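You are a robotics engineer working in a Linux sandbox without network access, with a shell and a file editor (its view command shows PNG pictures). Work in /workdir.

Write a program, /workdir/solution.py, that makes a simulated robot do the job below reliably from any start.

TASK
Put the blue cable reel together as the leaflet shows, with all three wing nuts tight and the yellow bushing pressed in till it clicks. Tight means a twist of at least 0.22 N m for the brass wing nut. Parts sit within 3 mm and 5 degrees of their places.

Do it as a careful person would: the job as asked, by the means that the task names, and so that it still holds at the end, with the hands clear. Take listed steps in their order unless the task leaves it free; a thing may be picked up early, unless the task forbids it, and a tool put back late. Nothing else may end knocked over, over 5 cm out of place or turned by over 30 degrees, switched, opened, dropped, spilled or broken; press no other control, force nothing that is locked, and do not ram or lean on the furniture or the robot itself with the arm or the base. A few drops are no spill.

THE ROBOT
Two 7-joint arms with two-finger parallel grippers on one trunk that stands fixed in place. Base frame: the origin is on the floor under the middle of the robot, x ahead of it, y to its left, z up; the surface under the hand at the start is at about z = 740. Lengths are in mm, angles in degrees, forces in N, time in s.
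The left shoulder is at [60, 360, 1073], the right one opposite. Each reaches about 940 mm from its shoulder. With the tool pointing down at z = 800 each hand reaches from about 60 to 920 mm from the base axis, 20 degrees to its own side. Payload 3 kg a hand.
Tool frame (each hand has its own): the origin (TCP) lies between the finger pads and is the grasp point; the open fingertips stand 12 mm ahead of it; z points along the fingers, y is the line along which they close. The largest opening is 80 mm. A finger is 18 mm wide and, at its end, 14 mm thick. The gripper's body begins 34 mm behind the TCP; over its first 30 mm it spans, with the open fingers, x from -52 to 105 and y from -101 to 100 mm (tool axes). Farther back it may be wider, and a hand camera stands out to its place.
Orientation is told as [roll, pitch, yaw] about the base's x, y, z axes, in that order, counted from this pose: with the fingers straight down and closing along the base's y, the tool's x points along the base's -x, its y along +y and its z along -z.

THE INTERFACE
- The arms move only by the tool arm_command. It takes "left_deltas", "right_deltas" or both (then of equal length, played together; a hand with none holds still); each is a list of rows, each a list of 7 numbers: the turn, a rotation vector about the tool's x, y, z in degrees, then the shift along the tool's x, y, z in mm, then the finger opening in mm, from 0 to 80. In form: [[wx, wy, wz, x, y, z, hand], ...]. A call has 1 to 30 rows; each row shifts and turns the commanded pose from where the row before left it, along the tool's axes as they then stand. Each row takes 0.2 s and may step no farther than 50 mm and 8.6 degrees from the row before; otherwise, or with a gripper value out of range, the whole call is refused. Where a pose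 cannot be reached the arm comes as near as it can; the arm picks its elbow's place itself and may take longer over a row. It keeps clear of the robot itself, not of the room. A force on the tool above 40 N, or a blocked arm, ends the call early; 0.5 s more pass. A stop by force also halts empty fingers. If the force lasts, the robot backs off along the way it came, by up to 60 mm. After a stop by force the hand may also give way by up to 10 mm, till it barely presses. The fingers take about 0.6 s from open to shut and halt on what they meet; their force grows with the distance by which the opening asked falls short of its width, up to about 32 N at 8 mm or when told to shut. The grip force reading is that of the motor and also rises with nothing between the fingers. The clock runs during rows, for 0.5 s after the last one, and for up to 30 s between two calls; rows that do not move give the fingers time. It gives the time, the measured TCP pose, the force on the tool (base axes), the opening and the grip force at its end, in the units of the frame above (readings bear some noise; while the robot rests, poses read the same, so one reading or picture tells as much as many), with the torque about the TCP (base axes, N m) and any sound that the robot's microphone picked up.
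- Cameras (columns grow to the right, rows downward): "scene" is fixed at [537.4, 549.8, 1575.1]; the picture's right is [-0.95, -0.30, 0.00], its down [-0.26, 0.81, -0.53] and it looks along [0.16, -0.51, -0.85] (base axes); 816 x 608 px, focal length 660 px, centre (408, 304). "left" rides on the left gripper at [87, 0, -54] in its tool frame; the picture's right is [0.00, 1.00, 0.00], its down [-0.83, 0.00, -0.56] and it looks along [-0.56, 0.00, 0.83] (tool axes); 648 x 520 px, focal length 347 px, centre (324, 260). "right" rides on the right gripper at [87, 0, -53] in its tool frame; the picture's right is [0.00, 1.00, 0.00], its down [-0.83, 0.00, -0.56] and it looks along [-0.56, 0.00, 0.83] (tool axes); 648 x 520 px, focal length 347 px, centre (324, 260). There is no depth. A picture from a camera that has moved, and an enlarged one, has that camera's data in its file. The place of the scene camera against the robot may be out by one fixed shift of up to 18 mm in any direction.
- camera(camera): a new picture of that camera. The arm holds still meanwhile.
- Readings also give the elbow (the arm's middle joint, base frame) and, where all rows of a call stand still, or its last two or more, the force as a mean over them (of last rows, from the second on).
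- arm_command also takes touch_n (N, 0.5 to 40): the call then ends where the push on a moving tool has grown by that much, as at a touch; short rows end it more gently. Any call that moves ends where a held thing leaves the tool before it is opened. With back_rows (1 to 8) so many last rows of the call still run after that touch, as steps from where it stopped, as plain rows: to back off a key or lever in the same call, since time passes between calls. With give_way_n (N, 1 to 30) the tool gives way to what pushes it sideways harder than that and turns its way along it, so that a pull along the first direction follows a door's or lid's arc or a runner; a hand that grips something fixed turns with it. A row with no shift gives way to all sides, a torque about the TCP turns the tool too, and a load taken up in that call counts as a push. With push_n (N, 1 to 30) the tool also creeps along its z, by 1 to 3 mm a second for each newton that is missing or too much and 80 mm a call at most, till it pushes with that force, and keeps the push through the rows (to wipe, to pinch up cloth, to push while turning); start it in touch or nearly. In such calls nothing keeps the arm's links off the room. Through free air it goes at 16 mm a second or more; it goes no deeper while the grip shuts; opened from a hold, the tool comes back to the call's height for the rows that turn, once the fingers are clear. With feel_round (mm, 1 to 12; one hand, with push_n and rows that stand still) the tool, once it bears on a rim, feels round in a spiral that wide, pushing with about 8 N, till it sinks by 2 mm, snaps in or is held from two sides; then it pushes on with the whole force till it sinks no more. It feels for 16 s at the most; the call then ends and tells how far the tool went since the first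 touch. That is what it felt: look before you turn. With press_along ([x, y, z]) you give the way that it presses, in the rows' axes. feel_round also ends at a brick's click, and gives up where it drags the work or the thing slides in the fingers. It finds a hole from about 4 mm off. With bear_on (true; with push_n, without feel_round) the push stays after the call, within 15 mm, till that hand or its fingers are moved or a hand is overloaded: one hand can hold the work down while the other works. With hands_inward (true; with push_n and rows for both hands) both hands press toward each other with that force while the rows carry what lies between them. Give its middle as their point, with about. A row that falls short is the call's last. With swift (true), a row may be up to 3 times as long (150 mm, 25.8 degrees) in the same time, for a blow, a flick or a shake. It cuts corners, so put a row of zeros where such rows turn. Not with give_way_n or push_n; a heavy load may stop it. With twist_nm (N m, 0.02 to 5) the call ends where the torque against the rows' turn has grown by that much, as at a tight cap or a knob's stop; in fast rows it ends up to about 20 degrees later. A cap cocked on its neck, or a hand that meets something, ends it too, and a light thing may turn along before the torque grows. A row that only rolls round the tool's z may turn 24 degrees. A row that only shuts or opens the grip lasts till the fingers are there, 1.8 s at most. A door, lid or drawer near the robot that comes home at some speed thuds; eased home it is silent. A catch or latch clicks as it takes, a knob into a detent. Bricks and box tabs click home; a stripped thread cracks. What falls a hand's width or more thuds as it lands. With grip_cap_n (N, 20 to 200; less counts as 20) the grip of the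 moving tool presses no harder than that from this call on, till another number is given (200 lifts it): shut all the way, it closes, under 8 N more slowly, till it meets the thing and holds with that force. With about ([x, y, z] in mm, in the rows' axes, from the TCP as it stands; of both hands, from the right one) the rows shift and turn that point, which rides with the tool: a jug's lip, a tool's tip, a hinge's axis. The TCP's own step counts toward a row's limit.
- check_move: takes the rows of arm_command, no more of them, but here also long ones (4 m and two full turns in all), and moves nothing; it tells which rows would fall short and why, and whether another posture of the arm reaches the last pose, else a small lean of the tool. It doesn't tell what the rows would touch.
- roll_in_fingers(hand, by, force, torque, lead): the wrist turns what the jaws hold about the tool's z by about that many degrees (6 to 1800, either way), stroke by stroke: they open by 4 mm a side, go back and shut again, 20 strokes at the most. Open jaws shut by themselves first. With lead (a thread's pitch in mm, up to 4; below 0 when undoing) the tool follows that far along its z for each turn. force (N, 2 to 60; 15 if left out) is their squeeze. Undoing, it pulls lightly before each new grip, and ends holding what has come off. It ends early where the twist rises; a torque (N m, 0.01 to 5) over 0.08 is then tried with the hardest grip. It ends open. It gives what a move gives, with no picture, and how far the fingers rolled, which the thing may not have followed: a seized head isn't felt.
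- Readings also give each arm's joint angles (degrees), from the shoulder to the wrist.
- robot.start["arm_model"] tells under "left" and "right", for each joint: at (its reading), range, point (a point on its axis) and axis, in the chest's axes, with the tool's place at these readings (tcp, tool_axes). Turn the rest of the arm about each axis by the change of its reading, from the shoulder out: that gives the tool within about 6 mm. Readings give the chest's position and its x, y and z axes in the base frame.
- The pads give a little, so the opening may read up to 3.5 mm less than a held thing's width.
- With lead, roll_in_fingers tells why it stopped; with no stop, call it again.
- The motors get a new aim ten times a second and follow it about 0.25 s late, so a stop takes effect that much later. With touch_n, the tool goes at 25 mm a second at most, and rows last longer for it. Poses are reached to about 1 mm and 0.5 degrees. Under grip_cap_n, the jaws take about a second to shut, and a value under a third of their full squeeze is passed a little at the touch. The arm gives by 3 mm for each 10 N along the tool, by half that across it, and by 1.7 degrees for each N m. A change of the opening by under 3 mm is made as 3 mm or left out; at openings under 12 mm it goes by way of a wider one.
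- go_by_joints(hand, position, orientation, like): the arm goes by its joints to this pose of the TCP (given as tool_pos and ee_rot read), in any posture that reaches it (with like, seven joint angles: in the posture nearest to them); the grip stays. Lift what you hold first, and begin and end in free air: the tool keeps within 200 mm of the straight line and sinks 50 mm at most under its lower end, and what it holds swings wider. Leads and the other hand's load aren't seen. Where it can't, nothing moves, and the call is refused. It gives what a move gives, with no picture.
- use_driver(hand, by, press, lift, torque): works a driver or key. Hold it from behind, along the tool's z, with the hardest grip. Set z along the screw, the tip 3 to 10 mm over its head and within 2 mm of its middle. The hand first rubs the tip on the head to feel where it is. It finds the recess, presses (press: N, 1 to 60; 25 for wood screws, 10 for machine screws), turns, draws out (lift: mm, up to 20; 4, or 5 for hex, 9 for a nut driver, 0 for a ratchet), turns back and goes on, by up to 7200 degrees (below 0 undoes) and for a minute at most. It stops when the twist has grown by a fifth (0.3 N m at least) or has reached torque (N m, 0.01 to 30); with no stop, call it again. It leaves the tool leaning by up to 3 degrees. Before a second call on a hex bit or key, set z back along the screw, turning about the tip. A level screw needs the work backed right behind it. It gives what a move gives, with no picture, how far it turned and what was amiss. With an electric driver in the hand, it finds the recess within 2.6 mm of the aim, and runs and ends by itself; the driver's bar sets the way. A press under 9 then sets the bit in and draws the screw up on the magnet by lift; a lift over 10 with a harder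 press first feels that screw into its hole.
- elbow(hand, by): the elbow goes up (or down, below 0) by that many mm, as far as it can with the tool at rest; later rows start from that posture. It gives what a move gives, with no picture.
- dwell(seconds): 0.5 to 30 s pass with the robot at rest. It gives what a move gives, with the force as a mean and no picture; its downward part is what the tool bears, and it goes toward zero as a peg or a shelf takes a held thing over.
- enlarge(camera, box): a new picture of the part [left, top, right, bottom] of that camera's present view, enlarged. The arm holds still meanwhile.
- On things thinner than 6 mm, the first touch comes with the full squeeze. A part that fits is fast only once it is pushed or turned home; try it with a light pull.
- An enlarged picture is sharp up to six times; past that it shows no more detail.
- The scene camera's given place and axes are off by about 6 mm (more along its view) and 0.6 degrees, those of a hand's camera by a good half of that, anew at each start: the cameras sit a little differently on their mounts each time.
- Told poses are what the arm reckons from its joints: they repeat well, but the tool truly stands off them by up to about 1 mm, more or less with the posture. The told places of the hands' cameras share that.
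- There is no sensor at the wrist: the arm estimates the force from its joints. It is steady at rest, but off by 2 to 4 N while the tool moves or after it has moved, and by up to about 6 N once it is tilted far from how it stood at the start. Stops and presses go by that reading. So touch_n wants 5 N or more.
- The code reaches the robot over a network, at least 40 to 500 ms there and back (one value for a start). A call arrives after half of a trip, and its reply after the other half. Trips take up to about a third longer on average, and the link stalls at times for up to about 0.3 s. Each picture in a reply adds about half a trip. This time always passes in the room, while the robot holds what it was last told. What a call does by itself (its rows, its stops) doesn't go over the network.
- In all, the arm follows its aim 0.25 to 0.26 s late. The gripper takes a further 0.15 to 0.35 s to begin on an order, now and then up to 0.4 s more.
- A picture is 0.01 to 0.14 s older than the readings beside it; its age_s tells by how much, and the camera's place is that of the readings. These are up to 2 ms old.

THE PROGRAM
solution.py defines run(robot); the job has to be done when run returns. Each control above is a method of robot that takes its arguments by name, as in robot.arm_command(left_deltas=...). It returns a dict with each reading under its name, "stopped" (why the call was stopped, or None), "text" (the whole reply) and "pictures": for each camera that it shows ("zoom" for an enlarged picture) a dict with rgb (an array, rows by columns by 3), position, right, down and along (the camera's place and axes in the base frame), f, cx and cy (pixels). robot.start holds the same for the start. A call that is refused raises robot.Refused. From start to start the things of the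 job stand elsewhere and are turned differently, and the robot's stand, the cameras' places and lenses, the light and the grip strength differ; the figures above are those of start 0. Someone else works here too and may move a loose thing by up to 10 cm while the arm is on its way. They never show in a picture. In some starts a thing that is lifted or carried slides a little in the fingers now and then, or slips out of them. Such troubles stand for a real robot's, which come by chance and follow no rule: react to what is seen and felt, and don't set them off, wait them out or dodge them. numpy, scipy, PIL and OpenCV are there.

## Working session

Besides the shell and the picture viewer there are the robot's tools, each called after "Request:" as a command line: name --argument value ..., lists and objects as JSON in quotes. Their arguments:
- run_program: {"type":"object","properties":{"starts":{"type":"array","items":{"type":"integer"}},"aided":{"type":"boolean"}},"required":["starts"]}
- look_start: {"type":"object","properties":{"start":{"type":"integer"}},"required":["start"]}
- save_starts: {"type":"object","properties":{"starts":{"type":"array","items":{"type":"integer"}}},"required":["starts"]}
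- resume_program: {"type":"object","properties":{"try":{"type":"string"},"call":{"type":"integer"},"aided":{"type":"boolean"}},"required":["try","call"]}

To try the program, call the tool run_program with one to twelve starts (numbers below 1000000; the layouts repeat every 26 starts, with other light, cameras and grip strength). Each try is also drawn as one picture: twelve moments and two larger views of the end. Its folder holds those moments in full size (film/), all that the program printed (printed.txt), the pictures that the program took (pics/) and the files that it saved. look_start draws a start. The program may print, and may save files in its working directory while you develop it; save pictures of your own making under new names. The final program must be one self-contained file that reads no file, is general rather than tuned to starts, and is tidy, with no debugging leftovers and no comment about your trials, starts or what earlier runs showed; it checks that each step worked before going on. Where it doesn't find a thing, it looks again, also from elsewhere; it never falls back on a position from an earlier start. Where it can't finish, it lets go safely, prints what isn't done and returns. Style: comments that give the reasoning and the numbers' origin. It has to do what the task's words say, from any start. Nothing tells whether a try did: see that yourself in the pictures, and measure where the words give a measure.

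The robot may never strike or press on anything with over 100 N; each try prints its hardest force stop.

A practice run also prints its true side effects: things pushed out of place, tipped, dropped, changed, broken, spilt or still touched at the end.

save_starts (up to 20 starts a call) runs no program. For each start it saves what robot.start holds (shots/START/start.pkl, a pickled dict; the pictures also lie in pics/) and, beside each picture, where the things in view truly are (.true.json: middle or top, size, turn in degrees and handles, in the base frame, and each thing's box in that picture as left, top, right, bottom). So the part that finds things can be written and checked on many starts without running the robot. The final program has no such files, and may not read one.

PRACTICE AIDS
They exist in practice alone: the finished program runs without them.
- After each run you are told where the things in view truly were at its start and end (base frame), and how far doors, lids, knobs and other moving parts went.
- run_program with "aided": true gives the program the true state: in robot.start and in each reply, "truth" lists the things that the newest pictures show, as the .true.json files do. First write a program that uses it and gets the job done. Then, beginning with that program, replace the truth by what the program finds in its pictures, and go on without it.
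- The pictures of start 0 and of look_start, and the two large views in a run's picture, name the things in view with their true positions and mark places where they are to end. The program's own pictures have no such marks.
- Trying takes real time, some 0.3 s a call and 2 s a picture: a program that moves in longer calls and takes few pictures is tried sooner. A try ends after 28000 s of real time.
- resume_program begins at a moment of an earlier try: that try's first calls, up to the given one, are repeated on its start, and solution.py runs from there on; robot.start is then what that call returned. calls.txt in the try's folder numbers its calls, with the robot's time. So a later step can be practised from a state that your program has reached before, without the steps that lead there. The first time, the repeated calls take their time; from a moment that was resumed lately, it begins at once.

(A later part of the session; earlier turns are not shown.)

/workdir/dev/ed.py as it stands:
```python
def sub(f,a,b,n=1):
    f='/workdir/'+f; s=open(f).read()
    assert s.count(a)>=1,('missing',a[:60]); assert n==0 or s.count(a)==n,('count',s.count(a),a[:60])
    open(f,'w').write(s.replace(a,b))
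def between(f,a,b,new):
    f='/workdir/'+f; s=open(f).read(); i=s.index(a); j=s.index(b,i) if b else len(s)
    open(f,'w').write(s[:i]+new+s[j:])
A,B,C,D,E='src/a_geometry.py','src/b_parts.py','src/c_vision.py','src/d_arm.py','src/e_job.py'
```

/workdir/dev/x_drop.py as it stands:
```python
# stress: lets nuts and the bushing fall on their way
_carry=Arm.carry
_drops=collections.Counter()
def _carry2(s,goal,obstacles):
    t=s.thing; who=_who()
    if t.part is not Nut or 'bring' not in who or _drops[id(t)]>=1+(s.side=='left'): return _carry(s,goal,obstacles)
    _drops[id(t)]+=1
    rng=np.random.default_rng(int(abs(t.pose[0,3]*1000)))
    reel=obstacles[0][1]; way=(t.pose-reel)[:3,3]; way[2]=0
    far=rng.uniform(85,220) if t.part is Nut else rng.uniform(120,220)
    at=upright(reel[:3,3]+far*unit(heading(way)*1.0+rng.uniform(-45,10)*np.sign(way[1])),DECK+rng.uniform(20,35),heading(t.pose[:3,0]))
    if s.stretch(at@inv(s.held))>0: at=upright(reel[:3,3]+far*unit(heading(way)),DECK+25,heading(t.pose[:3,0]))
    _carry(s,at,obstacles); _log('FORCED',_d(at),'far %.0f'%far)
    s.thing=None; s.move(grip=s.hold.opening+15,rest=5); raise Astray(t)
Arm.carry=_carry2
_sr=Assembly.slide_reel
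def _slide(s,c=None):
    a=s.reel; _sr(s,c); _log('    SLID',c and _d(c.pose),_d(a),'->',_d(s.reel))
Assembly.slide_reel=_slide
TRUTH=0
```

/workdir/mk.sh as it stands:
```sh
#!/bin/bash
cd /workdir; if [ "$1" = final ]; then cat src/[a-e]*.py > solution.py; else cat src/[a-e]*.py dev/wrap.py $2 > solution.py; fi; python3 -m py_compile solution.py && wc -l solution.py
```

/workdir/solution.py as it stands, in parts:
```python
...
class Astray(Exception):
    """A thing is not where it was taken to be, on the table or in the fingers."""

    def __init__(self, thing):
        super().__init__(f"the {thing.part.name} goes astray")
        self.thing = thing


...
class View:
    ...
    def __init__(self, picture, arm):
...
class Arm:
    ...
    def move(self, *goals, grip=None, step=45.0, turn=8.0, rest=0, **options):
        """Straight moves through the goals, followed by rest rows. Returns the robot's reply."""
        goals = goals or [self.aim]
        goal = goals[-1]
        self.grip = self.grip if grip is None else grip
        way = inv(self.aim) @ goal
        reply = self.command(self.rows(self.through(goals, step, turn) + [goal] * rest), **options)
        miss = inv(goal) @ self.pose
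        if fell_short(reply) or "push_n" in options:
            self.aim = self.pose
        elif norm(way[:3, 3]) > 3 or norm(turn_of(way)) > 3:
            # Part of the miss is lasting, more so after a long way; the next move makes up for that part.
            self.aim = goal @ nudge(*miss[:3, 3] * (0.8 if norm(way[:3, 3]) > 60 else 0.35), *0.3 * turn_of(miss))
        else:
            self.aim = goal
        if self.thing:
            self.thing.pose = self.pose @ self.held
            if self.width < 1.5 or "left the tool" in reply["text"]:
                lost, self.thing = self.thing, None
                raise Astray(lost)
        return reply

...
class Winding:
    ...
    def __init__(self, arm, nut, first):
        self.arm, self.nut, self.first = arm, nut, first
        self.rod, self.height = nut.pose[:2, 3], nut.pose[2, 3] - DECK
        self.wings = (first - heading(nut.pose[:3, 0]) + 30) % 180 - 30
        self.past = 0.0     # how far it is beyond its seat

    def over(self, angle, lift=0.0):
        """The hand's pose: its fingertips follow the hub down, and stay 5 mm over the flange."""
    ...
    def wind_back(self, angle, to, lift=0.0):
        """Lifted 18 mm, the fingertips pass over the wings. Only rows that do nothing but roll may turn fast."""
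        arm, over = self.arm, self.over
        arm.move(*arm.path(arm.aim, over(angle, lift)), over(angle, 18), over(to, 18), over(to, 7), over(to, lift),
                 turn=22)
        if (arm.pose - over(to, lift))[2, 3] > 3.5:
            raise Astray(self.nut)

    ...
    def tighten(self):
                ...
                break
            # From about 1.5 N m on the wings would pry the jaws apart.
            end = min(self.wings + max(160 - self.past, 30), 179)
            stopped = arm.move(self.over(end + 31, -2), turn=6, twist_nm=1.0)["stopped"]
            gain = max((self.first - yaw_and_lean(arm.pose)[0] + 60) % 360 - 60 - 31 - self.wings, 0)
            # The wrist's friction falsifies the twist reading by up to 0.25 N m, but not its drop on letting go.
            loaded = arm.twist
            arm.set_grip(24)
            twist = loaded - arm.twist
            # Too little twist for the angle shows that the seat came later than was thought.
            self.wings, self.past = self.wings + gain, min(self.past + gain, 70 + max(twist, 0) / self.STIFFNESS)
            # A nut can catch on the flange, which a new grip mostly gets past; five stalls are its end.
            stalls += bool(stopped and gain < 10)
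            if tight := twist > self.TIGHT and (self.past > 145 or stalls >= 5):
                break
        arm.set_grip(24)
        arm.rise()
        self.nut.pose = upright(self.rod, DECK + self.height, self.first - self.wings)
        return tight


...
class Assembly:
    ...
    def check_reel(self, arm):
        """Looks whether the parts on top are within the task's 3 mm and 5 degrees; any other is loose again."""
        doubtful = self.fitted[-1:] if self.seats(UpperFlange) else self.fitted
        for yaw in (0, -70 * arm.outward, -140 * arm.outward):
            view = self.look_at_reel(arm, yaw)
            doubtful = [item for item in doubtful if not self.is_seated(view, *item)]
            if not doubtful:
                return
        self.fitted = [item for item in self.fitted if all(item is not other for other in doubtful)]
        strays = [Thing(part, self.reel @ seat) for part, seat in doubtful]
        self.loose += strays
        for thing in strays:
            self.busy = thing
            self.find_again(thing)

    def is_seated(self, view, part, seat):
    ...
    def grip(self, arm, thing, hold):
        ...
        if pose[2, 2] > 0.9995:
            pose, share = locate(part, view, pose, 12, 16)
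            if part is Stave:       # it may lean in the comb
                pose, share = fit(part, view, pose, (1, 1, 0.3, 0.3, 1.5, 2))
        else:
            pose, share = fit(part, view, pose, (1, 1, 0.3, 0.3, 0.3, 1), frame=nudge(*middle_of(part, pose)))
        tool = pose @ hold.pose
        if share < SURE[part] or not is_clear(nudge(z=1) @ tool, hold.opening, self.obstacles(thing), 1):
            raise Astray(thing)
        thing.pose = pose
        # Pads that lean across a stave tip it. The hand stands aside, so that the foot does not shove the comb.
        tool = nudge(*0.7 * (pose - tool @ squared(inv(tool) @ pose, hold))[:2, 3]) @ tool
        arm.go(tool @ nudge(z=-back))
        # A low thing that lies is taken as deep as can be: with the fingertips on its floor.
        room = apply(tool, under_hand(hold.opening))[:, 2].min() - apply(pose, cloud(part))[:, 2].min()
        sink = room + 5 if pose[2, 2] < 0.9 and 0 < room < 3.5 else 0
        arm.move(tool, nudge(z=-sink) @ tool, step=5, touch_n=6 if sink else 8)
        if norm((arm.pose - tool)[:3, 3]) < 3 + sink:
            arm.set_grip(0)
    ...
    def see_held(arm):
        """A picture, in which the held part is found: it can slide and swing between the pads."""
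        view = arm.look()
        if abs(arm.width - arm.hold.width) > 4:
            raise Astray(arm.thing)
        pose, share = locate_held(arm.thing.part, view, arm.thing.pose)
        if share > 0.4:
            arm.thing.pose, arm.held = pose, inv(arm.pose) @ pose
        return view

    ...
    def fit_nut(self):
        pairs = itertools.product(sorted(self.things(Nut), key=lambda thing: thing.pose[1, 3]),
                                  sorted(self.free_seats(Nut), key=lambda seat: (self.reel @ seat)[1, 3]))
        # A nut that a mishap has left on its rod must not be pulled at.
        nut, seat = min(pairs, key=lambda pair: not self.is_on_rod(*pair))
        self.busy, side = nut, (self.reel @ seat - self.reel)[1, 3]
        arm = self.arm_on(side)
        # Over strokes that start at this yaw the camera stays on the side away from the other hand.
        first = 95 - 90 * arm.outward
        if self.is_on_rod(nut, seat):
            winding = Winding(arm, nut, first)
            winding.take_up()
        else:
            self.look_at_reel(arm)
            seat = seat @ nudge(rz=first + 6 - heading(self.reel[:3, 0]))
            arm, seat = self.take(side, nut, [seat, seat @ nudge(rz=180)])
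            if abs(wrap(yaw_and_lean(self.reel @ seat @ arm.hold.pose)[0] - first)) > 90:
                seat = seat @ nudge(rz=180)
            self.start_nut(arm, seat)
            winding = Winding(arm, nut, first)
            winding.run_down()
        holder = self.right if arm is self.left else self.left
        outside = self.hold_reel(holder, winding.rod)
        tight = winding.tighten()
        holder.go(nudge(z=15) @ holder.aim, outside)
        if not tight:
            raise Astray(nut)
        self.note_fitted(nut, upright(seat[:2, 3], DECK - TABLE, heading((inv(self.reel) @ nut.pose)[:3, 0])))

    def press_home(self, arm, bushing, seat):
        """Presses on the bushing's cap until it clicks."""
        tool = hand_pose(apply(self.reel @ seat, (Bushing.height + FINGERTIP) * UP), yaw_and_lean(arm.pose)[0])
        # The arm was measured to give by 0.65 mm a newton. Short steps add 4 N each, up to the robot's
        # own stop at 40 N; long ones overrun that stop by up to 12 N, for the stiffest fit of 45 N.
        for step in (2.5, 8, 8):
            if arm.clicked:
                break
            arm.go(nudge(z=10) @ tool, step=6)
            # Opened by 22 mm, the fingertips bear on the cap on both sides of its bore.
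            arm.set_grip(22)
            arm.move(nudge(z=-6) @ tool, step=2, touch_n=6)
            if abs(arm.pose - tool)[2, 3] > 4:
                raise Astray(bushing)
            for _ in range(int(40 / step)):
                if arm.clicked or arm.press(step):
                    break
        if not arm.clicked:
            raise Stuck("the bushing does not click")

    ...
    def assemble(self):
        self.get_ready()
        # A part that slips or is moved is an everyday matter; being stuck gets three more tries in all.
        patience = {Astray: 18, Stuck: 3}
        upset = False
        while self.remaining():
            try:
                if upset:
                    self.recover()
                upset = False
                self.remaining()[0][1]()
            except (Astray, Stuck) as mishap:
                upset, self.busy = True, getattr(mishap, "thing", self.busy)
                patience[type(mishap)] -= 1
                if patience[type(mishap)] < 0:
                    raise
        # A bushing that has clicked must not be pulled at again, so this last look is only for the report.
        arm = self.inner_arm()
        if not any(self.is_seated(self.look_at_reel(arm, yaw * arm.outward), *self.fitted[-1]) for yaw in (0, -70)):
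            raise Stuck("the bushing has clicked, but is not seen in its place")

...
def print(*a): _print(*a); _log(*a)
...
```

```bash
cd /workdir; grep -E "CAL" runs/061_start166/log.txt; grep -E "fit locate<(see_reel|grip)" runs/061_start166/log.txt | cut -c1-150 | sed -n '1,16p;28,36p'; grep -E "fit locate<see_reel" runs/064_start166/log.txt | cut -c1-150; grep -h CAL runs/061_*/log.txt runs/059_*/log.txt | sed -E 's/.*CAL (\S+) (\S+).*ERR/\1 \2/' | cut -c1-40 | paste - - - 
```

```text
    CAL left 0.87 [ 1.8 -2.4  1. ] [0.01, 0.16, 0.2] [708.9 -21.3 740. ] y31.1 t0.0 ERR [-0.1 -0.3  0. ] y0.1 truetilt 0
    CAL right 0.91 [ 2.4 -3.9 -4.7] [-0.03, -0.28, -0.29] [708.8 -21.1 740. ] y31.4 t0.0 ERR [-0.2 -0.1  0. ] y0.4 truetilt 0
    CAL left 0.89 [ 2.1 -2.1  1. ] [0.03, 0.06, 0.29] [708.9 -21.3 740. ] y30.9 t0.0 ERR [-0.1 -0.3  0. ] y-0.1 truetilt 0
    fit locate<see_reel lower flange [12] 0.92 [711.9 -21.6 741.9] y30.7 t0.1 ERR [ 2.9 -0.5  1.9] y-0.3 truetilt 0 
    fit locate<see_reel lower flange [14] 0.92 [709.  -24.7 742.2] y30.6 t0.0 ERR [ 0.1 -3.7  2.2] y-0.4 truetilt 0 
    fit locate<see_reel lower flange [16] 0.86 [705.9 -21.8 742.4] y31.1 t0.3 ERR [-2.8 -0.8  2.4] y0.1 truetilt 0 
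    fit locate<see_reel lower flange [18] 0.91 [708.  -18.2 742.3] y31.3 t0.2 ERR [-1.   2.6  2.3] y0.3 truetilt 0 
    fit locate<see_reel lower flange [20] 0.87 [708.8 -21.  739.7] y31.0 t0.0 ERR [-0.2 -0.  -0.3] y0.0 truetilt 0 
    fit locate<see_reel lower flange [23] 0.90 [711.6 -25.8 738.2] y31.3 t0.3 ERR [ 2.3 -5.1 -1.8] y0.3 truetilt 0 
    fit locate<see_reel lower flange [25] 0.93 [714.3 -19.6 738.2] y31.2 t0.4 ERR [ 5.6  1.1 -1.8] y0.2 truetilt 0 
    fit locate<see_reel lower flange [27] 0.93 [707.8 -15.3 738.3] y30.6 t0.7 ERR [-0.6  5.9 -1.7] y-0.4 truetilt 0 
    fit locate<see_reel lower flange [32] 0.98 [702.7 -21.6 738.2] y31.6 t0.3 ERR [-6.3 -0.2 -1.8] y0.6 truetilt 0 
    fit locate<see_reel lower flange [35] 0.88 [708.7 -22.  739.7] y31.1 t0.0 ERR [-0.3 -1.  -0.3] y0.1 truetilt 0 
    fit locate<see_reel lower flange [37] 0.84 [709.  -20.8 739.9] y31.2 t0.0 ERR [ 0.   0.2 -0.1] y0.2 truetilt 0 
    fit locate<see_reel lower flange [39] 0.85 [709.2 -21.3 740.1] y31.0 t0.0 ERR [ 0.2 -0.3  0.1] y-0.0 truetilt 0 
    fit locate<see_reel lower flange [41] 0.92 [708.8 -21.1 740.1] y31.3 t0.0 ERR [-0.2 -0.2  0.1] y0.3 truetilt 0 
    fit locate<grip axle tube [46] 0.92 [619.8 164.2 740. ] y0.0 t0.0 ERR [ 0.8 -0.8  0.5] y0.0 truetilt 0 
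    fit locate<see_reel lower flange [61] 0.89 [709.2 -21.4 739.9] y30.7 t0.0 ERR [ 0.2 -0.4 -0.1] y-0.3 truetilt 0 
    fit locate<grip stave [66] 0.83 [723.  208.1 748. ] y-1.6 t0.0 ERR [ 0.1 -0.8  0.5] y0.4 truetilt 0 
    fit locate<see_reel lower flange [196] 0.91 [704.8 -19.2 740. ] y28.2 t0.0 ERR [-0.2 -0.2  0. ] y0.2 truetilt 0 
    fit locate<grip upper flange [201] 0.97 [ 788.9 -317.7  740.1] y27.7 t0.0 ERR [-0.1  0.3  0.6] y0.7 truetilt 0 
    fit locate<see_reel upper flange [216] 0.87 [705.6 -18.7 835.8] y28.7 t0.0 ERR [-0.4 -0.7  0.3] y0.7 truetilt 0 
    fit locate<see_reel upper flange [218] 0.85 [705.4 -19.  835.8] y28.9 t0.0 ERR [-0.6 -1.   0.3] y0.9 truetilt 0 
    fit locate<grip wing nut [223] 0.20 [ 585.8 -271.9  740. ] y91.1 t0.0 ERR [4.8 0.1 0.5] y2.1 truetilt 0 
    fit locate<grip wing nut [223] 0.76 [ 581.2 -271.   740. ] y89.0 t0.0 ERR [0.2 1.  0.5] y0.0 truetilt 0 
    fit locate<see_reel upper flange [11] 0.98 [702.9 -18.6 835.5] y28.3 t0.0 ERR [-3.1 -0.6  0. ] y0.3 truetilt 0 
    fit locate<see_reel upper flange [13] 0.88 [703.3 -18.6 835.6] y28.8 t0.0 ERR [-2.7 -0.6  0.1] y0.8 truetilt 0 
    fit locate<see_reel upper flange [16] 0.80 [705.1 -18.6 835.7] y28.0 t0.0 ERR [-0.9 -0.6  0.2] y-0.0 truetilt 0 
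    fit locate<see_reel upper flange [28] 0.80 [712.5  23.9 835.5] y31.0 t0.0 ERR [ 0.5 -0.1  0. ] y1.0 truetilt 0 
    fit locate<see_reel upper flange [128] 0.83 [714.   24.1 835.7] y29.2 t0.0 ERR [0.  0.1 0.2] y-0.8 truetilt 0 
    fit locate<see_reel upper flange [197] 0.92 [713.1  23.7 835.4] y29.7 t0.0 ERR [ 0.1 -0.3 -0.1] y-0.3 truetilt 0 
    fit locate<see_reel upper flange [261] 0.95 [711.4  24.1 835.6] y30.1 t0.0 ERR [-2.6  0.1  0.1] y0.1 truetilt 0 
    fit locate<see_reel upper flange [276] 0.89 [711.4  23.5 835.6] y29.6 t0.0 ERR [-2.6 -0.5  0.1] y-0.4 truetilt 0 
    fit locate<see_reel upper flange [297] 0.85 [710.8  23.6 835.5] y30.0 t0.0 ERR [-2.2  0.6  0. ] y-0.0 truetilt 0 
left 0.94 [-0.5 -0.5  0. ] y-0.3 truetil	right 0.93 [0.1 0.3 0. ] y-0.3 truetilt 	left 0.94 [ 0.3 -0.7  0. ] y-0.5 truetil
left 0.87 [1.1 0.  0. ] y0.5 truetilt 0	right 0.87 [0.1 0.6 0. ] y0.6 truetilt 0	left 0.90 [ 0.4 -0.1  0. ] y1.0 truetilt
left 0.92 [ 0.5 -0.3  0. ] y-0.2 truetil	right 0.92 [-0.1  0.2  0. ] y0.1 truetil	left 0.94 [0.  0.3 0. ] y0.2 truetilt 0
left 0.89 [0.4 0.4 0. ] y0.2 truetilt 0	right 0.90 [ 0.5 -0.   0. ] y-0.0 trueti	left 0.89 [ 0.3 -0.1  0. ] y0.1 truetilt
left 0.87 [-0.1 -0.3  0. ] y0.1 truetilt	right 0.91 [-0.2 -0.1  0. ] y0.4 truetil	left 0.89 [-0.1 -0.3  0. ] y-0.1 truetil
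left 0.88 [0.2 0.  0. ] y-0.4 truetilt 0	right 0.85 [0.1 1.1 0. ] y-0.2 truetilt 	left 0.88 [-0.2  0.2  0. ] y-0.4 truetil
left 0.90 [0.8 0.8 0. ] y-0.0 truetilt 0	right 0.94 [1.5 0.2 0. ] y-0.4 truetilt 	left 0.93 [1.2 0.4 0. ] y-0.0 truetilt 0
left 0.87 [0.2 0.  0. ] y0.1 truetilt 0	right 0.87 [0.  0.1 0. ] y-0.6 truetilt 	left 0.89 [-0.2 -0.3  0. ] y-0.0 truetil
left 0.90 [-1.4 -0.   0. ] y-0.3 truetil	right 0.92 [-0.4  0.8  0. ] y-0.7 trueti	left 0.90 [-0.8 -0.1  0. ] y0.3 truetilt
left 0.93 [ 1.6 -0.3  0. ] y-0.1 truetil	right 0.94 [0.5 0.1 0. ] y-0.2 truetilt 	left 0.93 [ 1.6 -0.5  0. ] y0.1 truetilt
left 0.90 [-0.2  1.1  0. ] y0.5 truetilt	right 0.90 [0.7 0.5 0. ] y-0.2 truetilt 	left 0.90 [-0.  1.  0.] y0.3 truetilt 0
left 0.88 [ 0.1 -0.2  0. ] y-0.1 truetil	right 0.88 [ 1. -1.  0.] y-0.5 truetilt 	left 0.92 [ 0.8 -0.3  0. ] y-0.2 truetil
left 0.90 [-0.5  0.5  0. ] y-0.4 truetil	right 0.88 [-0.   1.3  0. ] y-0.8 trueti	left 0.91 [-0.1  0.7  0. ] y-0.4 truetil
left 0.91 [0.3 0.5 0. ] y-0.5 truetilt 0	right 0.92 [-0.8  0.4  0. ] y-0.4 trueti	left 0.93 [0.4 0.6 0. ] y-0.3 truetilt 0
left 0.89 [ 0.1 -0.3  0. ] y0.3 truetilt	right 0.88 [ 0.4 -0.5  0. ] y0.4 truetil	left 0.91 [-0.1 -0.4  0. ] y0.8 truetilt
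left 0.89 [ 0.5 -0.6  0. ] y0.2 truetilt	right 0.87 [-0.5  0.1  0. ] y-0.5 trueti	left 0.90 [-0.3 -0.4  0. ] y-0.3 truetil
left 0.86 [-0.4  0.3  0. ] y0.1 truetilt	right 0.91 [-0.3  0.9  0. ] y-1.3 trueti	left 0.90 [-0.4  0.5  0. ] y0.4 truetilt
left 0.96 [0.5 0.1 0. ] y0.0 truetilt 0	right 0.92 [0.5 0.7 0. ] y0.3 truetilt 0	left 0.94 [0.8 0.5 0. ] y0.4 truetilt 0
left 0.86 [-0.5 -0.2  0. ] y-0.3 truetil	right 0.87 [-0.2  0.1  0. ] y0.4 truetil	left 0.91 [-0.1 -0.3  0. ] y0.5 truetilt
left 0.87 [ 0.1 -0.   0. ] y0.4 truetilt	right 0.91 [-0.5  0.2  0. ] y-0.1 trueti	left 0.89 [-0.3 -0.   0. ] y0.4 truetilt
left 0.85 [-0.1  0.3  0. ] y-0.3 truetil	right 0.94 [0.2 0.4 0. ] y0.0 truetilt 0	left 0.86 [0.1 0.3 0. ] y-0.3 truetilt 0
left 0.90 [0.1 0.7 0. ] y0.5 truetilt 0	right 0.91 [-0.7  0.1  0. ] y0.7 truetil	left 0.91 [0.2 1.  0. ] y0.5 truetilt 0
left 0.89 [0.8 0.7 0. ] y0.3 truetilt 0	right 0.89 [-0.1 -0.6  0. ] y0.1 truetil	left 0.88 [0. 0. 0.] y0.2 truetilt 0
left 0.95 [1.3 0.1 0. ] y-0.6 truetilt 0	right 0.93 [0.1 0.  0. ] y0.2 truetilt 0	left 0.94 [2.2 0.1 0. ] y-0.2 truetilt 0
```

```bash
cd /workdir; python3 - <<'E'
exec(open('dev/ed.py').read())
sub(A,'''    def __init__(self, thing):
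        super().__init__(f"the {thing.part.name} goes astray")''','''    def __init__(self, thing, how):
        super().__init__(f"the {thing.part.name} {how}")''')
sub(D,'raise Astray(lost)','raise Astray(lost, "has slipped out of the fingers")')
sub(E,'raise Astray(self.nut)','raise Astray(self.nut, "is in the fingers\' way")')
sub(E,'''            raise Astray(thing)
        thing.pose = pose''','''            raise Astray(thing, "is not where it was")
        thing.pose = pose''')
sub(E,'''        raise Astray(thing)

    def free_spots''','''        raise Astray(thing, "was missed by the fingers")

    def free_spots''')
sub(E,'''            raise Astray(arm.thing)
        pose, share = locate_held''','''            raise Astray(arm.thing, "has turned in the fingers")
        pose, share = locate_held''')
sub(E,'''        raise Astray(arm.thing)

    def note_fitted''','''        raise Astray(arm.thing, "does not go in")

    def note_fitted''')
sub(E,'''        raise Astray(arm.thing)

    def is_on_rod''','''        raise Astray(arm.thing, "does not go on its rod")

    def is_on_rod''')
sub(E,'''            raise Astray(nut)
''','''            raise Astray(nut, "does not get tight")
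        print(f"A wing nut is tight at {winding.twist:.2f} N m.")
''')
sub(E,'raise Astray(bushing)','raise Astray(bushing, "is not felt in the collar")')
sub(E,'''        self.past = 0.0     # how far it is beyond its seat
''','''        self.past = 0.0     # how far it is beyond its seat
        self.twist = 0.0    # what it took at the end of the last stroke
''')
sub(E,'''            twist = loaded - arm.twist
            # Too little twist for the angle shows that the seat came later than was thought.
            self.wings, self.past = self.wings + gain, min(self.past + gain, 70 + max(twist, 0) / self.STIFFNESS)
''','''            self.twist = max(loaded - arm.twist, 0)
            # Too little twist for the angle shows that the seat came later than was thought.
            self.wings, self.past = self.wings + gain, min(self.past + gain, 70 + self.twist / self.STIFFNESS)
''')
sub(E,'if tight := twist > self.TIGHT','if tight := self.twist > self.TIGHT')
sub(E,'''                if patience[type(mishap)] < 0:
                    raise
''','''                if patience[type(mishap)] < 0:
                    raise
                print(f"Trying again: {mishap}.")
''')
sub(E,'''        for thing in strays:
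            self.busy = thing
''','''        for thing in strays:
            print(f"Trying again: the {thing.part.name} is not seen in its place.")
            self.busy = thing
''')
E
grep -n "Astray(" src/*.py; sed -i 's/raise Astray(t)$/raise Astray(t,"dropped")/' dev/x_drop.py; awk 'length>120' src/*.py; ./mk.sh final; python3 -m pyflakes solution.py 2>&1 | head; grep -nE "start [0-9]|trial|earlier run|debug|open\(" solution.py | head
```

```text
src/a_geometry.py:32:class Astray(Exception):
src/d_arm.py:139:                raise Astray(lost, "has slipped out of the fingers")
src/e_job.py:122:            raise Astray(self.nut, "is in the fingers' way")
src/e_job.py:599:            raise Astray(thing, "is not where it was")
src/e_job.py:618:        raise Astray(thing, "was missed by the fingers")
src/e_job.py:760:            raise Astray(arm.thing, "has turned in the fingers")
src/e_job.py:800:        raise Astray(arm.thing, "does not go in")
src/e_job.py:904:        raise Astray(arm.thing, "does not go on its rod")
src/e_job.py:936:            raise Astray(nut, "does not get tight")
src/e_job.py:953:                raise Astray(bushing, "is not felt in the collar")
2134 solution.py
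python3.13: No module named pyflakes
578:        def misses(trial):
579:            return np.concatenate([np.sum((views[i].pixels(apply(to_camera(trial, i), edge_sets[i][:, :3]))
598:                          lambda trial, _: camera @ nudge(*trial) @ local, sigma)
794:            trials = shaken(poses, blur * random.uniform(0.1, 1, (keep, 1)))
795:            trial_scores = rate(part, trials, views, fields)
796:            poses[trial_scores > scores] = trials[trial_scores > scores]
797:            scores = np.maximum(scores, trial_scores)
846:                              lambda trial, i: cameras[i] @ nudge(*trial) @ inv(middle), sigma)
```

Request:
run_program --starts '[187,188]'

```text
start 187: the program ran to its end; ended at 995 s after 471 calls; force stops 0; side effects: none; picture: runs/065_start187/film.png
truly, at the start (base frame, mm): lower reel flange middle [729.0, 15.0, 801.0], turned -104.0 degrees; barrel stave middle [788.0, 400.0, 795.0], turned -124.0 degrees; barrel stave middle [840.0, 365.0, 795.0], turned -124.0 degrees; barrel stave middle [893.0, 330.0, 795.0], turned -124.0 degrees; barrel stave middle [730.0, 314.0, 795.0], turned -124.0 degrees; barrel stave middle [782.0, 279.0, 795.0], turned -124.0 degrees; barrel stave middle [834.0, 244.0, 795.0], turned -124.0 degrees; axle tube middle [597.0, 212.0, 785.0], turned -109.0 degrees; upper reel flange middle [798.0, -289.0, 755.0], turned -91.0 degrees; axle bushing middle [608.0, -175.0, 751.0], turned -80.0 degrees; brass wing nut middle [576.0, 270.0, 749.0], turned -87.0 degrees; brass wing nut middle [570.0, 383.0, 749.0], turned -122.0 degrees; brass wing nut middle [574.0, -303.0, 749.0], turned -96.0 degrees; stave comb middle [812.0, 321.0, 752.0], turned -124.0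 degrees
truly, at the end (base frame, mm): lower reel flange middle [711.0, 6.0, 801.0], turned -96.0 degrees; barrel stave middle [683.0, 67.0, 795.0], turned 26.0 degrees; barrel stave middle [673.0, -48.0, 795.0], turned 145.0 degrees; barrel stave middle [740.0, -55.0, 795.0], turned -155.0 degrees; barrel stave middle [750.0, 62.0, 795.0], turned -34.0 degrees; axle tube middle [711.0, 6.0, 802.0], turned -116.0 degrees; upper reel flange middle [713.0, 6.0, 851.0], turned -96.0 degrees; axle bushing middle [713.0, 6.0, 866.0], turned -56.0 degrees; brass wing nut middle [761.0, 29.0, 860.0], turned -145.0 degrees; brass wing nut middle [667.0, 38.0, 860.0], turned -146.0 degrees; brass wing nut middle [706.0, -47.0, 860.0], turned -146.0 degrees; stave comb middle [812.0, 321.0, 752.0], turned -124.0 degrees
Trying again: the upper flange is not where it was.
A wing nut is tight at 0.54 N m.
A wing nut is tight at 0.59 N m.
A wing nut is tight at 0.53 N m.
The reel is together.

start 188: the program ran to its end; ended at 1007 s after 457 calls; force stops 0; side effects: none; picture: runs/065_start188/film.png
truly, at the start (base frame, mm): lower reel flange middle [752.0, 43.0, 801.0], turned -90.0 degrees; barrel stave middle [724.0, 334.0, 795.0], turned -82.0 degrees; barrel stave middle [786.0, 343.0, 795.0], turned -82.0 degrees; barrel stave middle [849.0, 353.0, 795.0], turned -82.0 degrees; barrel stave middle [739.0, 231.0, 795.0], turned -82.0 degrees; barrel stave middle [802.0, 241.0, 795.0], turned -82.0 degrees; barrel stave middle [864.0, 250.0, 795.0], turned -82.0 degrees; axle tube middle [581.0, 97.0, 785.0], turned -104.0 degrees; upper reel flange middle [803.0, -218.0, 755.0], turned -91.0 degrees; axle bushing middle [617.0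, -122.0, 751.0], turned -118.0 degrees; brass wing nut middle [660.0, 293.0, 749.0], turned -96.0 degrees; brass wing nut middle [626.0, 391.0, 749.0], turned -68.0 degrees; brass wing nut middle [587.0, -227.0, 749.0], turned -60.0 degrees
truly, at the end (base frame, mm): lower reel flange middle [686.0, 48.0, 801.0], turned -94.0 degrees; barrel stave middle [649.0, -8.0, 795.0], turned 147.0 degrees; barrel stave middle [619.0, 52.0, 795.0], turned 87.0 degrees; barrel stave middle [656.0, 108.0, 795.0], turned 27.0 degrees; barrel stave middle [716.0, -12.0, 795.0], turned -153.0 degrees; axle tube middle [686.0, 48.0, 802.0], turned -108.0 degrees; upper reel flange middle [686.0, 49.0, 851.0], turned -94.0 degrees; axle bushing middle [686.0, 49.0, 866.0], turned -92.0 degrees; brass wing nut middle [735.0, 72.0, 860.0], turned -145.0 degrees; brass wing nut middle [641.0, 78.0, 860.0], turned -145.0 degrees; brass wing nut middle [682.0, -6.0, 860.0], turned -159.0 degrees; stave comb middle [795.0, 292.0, 752.0], turned -82.0 degrees
A wing nut is tight at 0.63 N m.
A wing nut is tight at 0.53 N m.
A wing nut is tight at 0.55 N m.
The reel is together.
```

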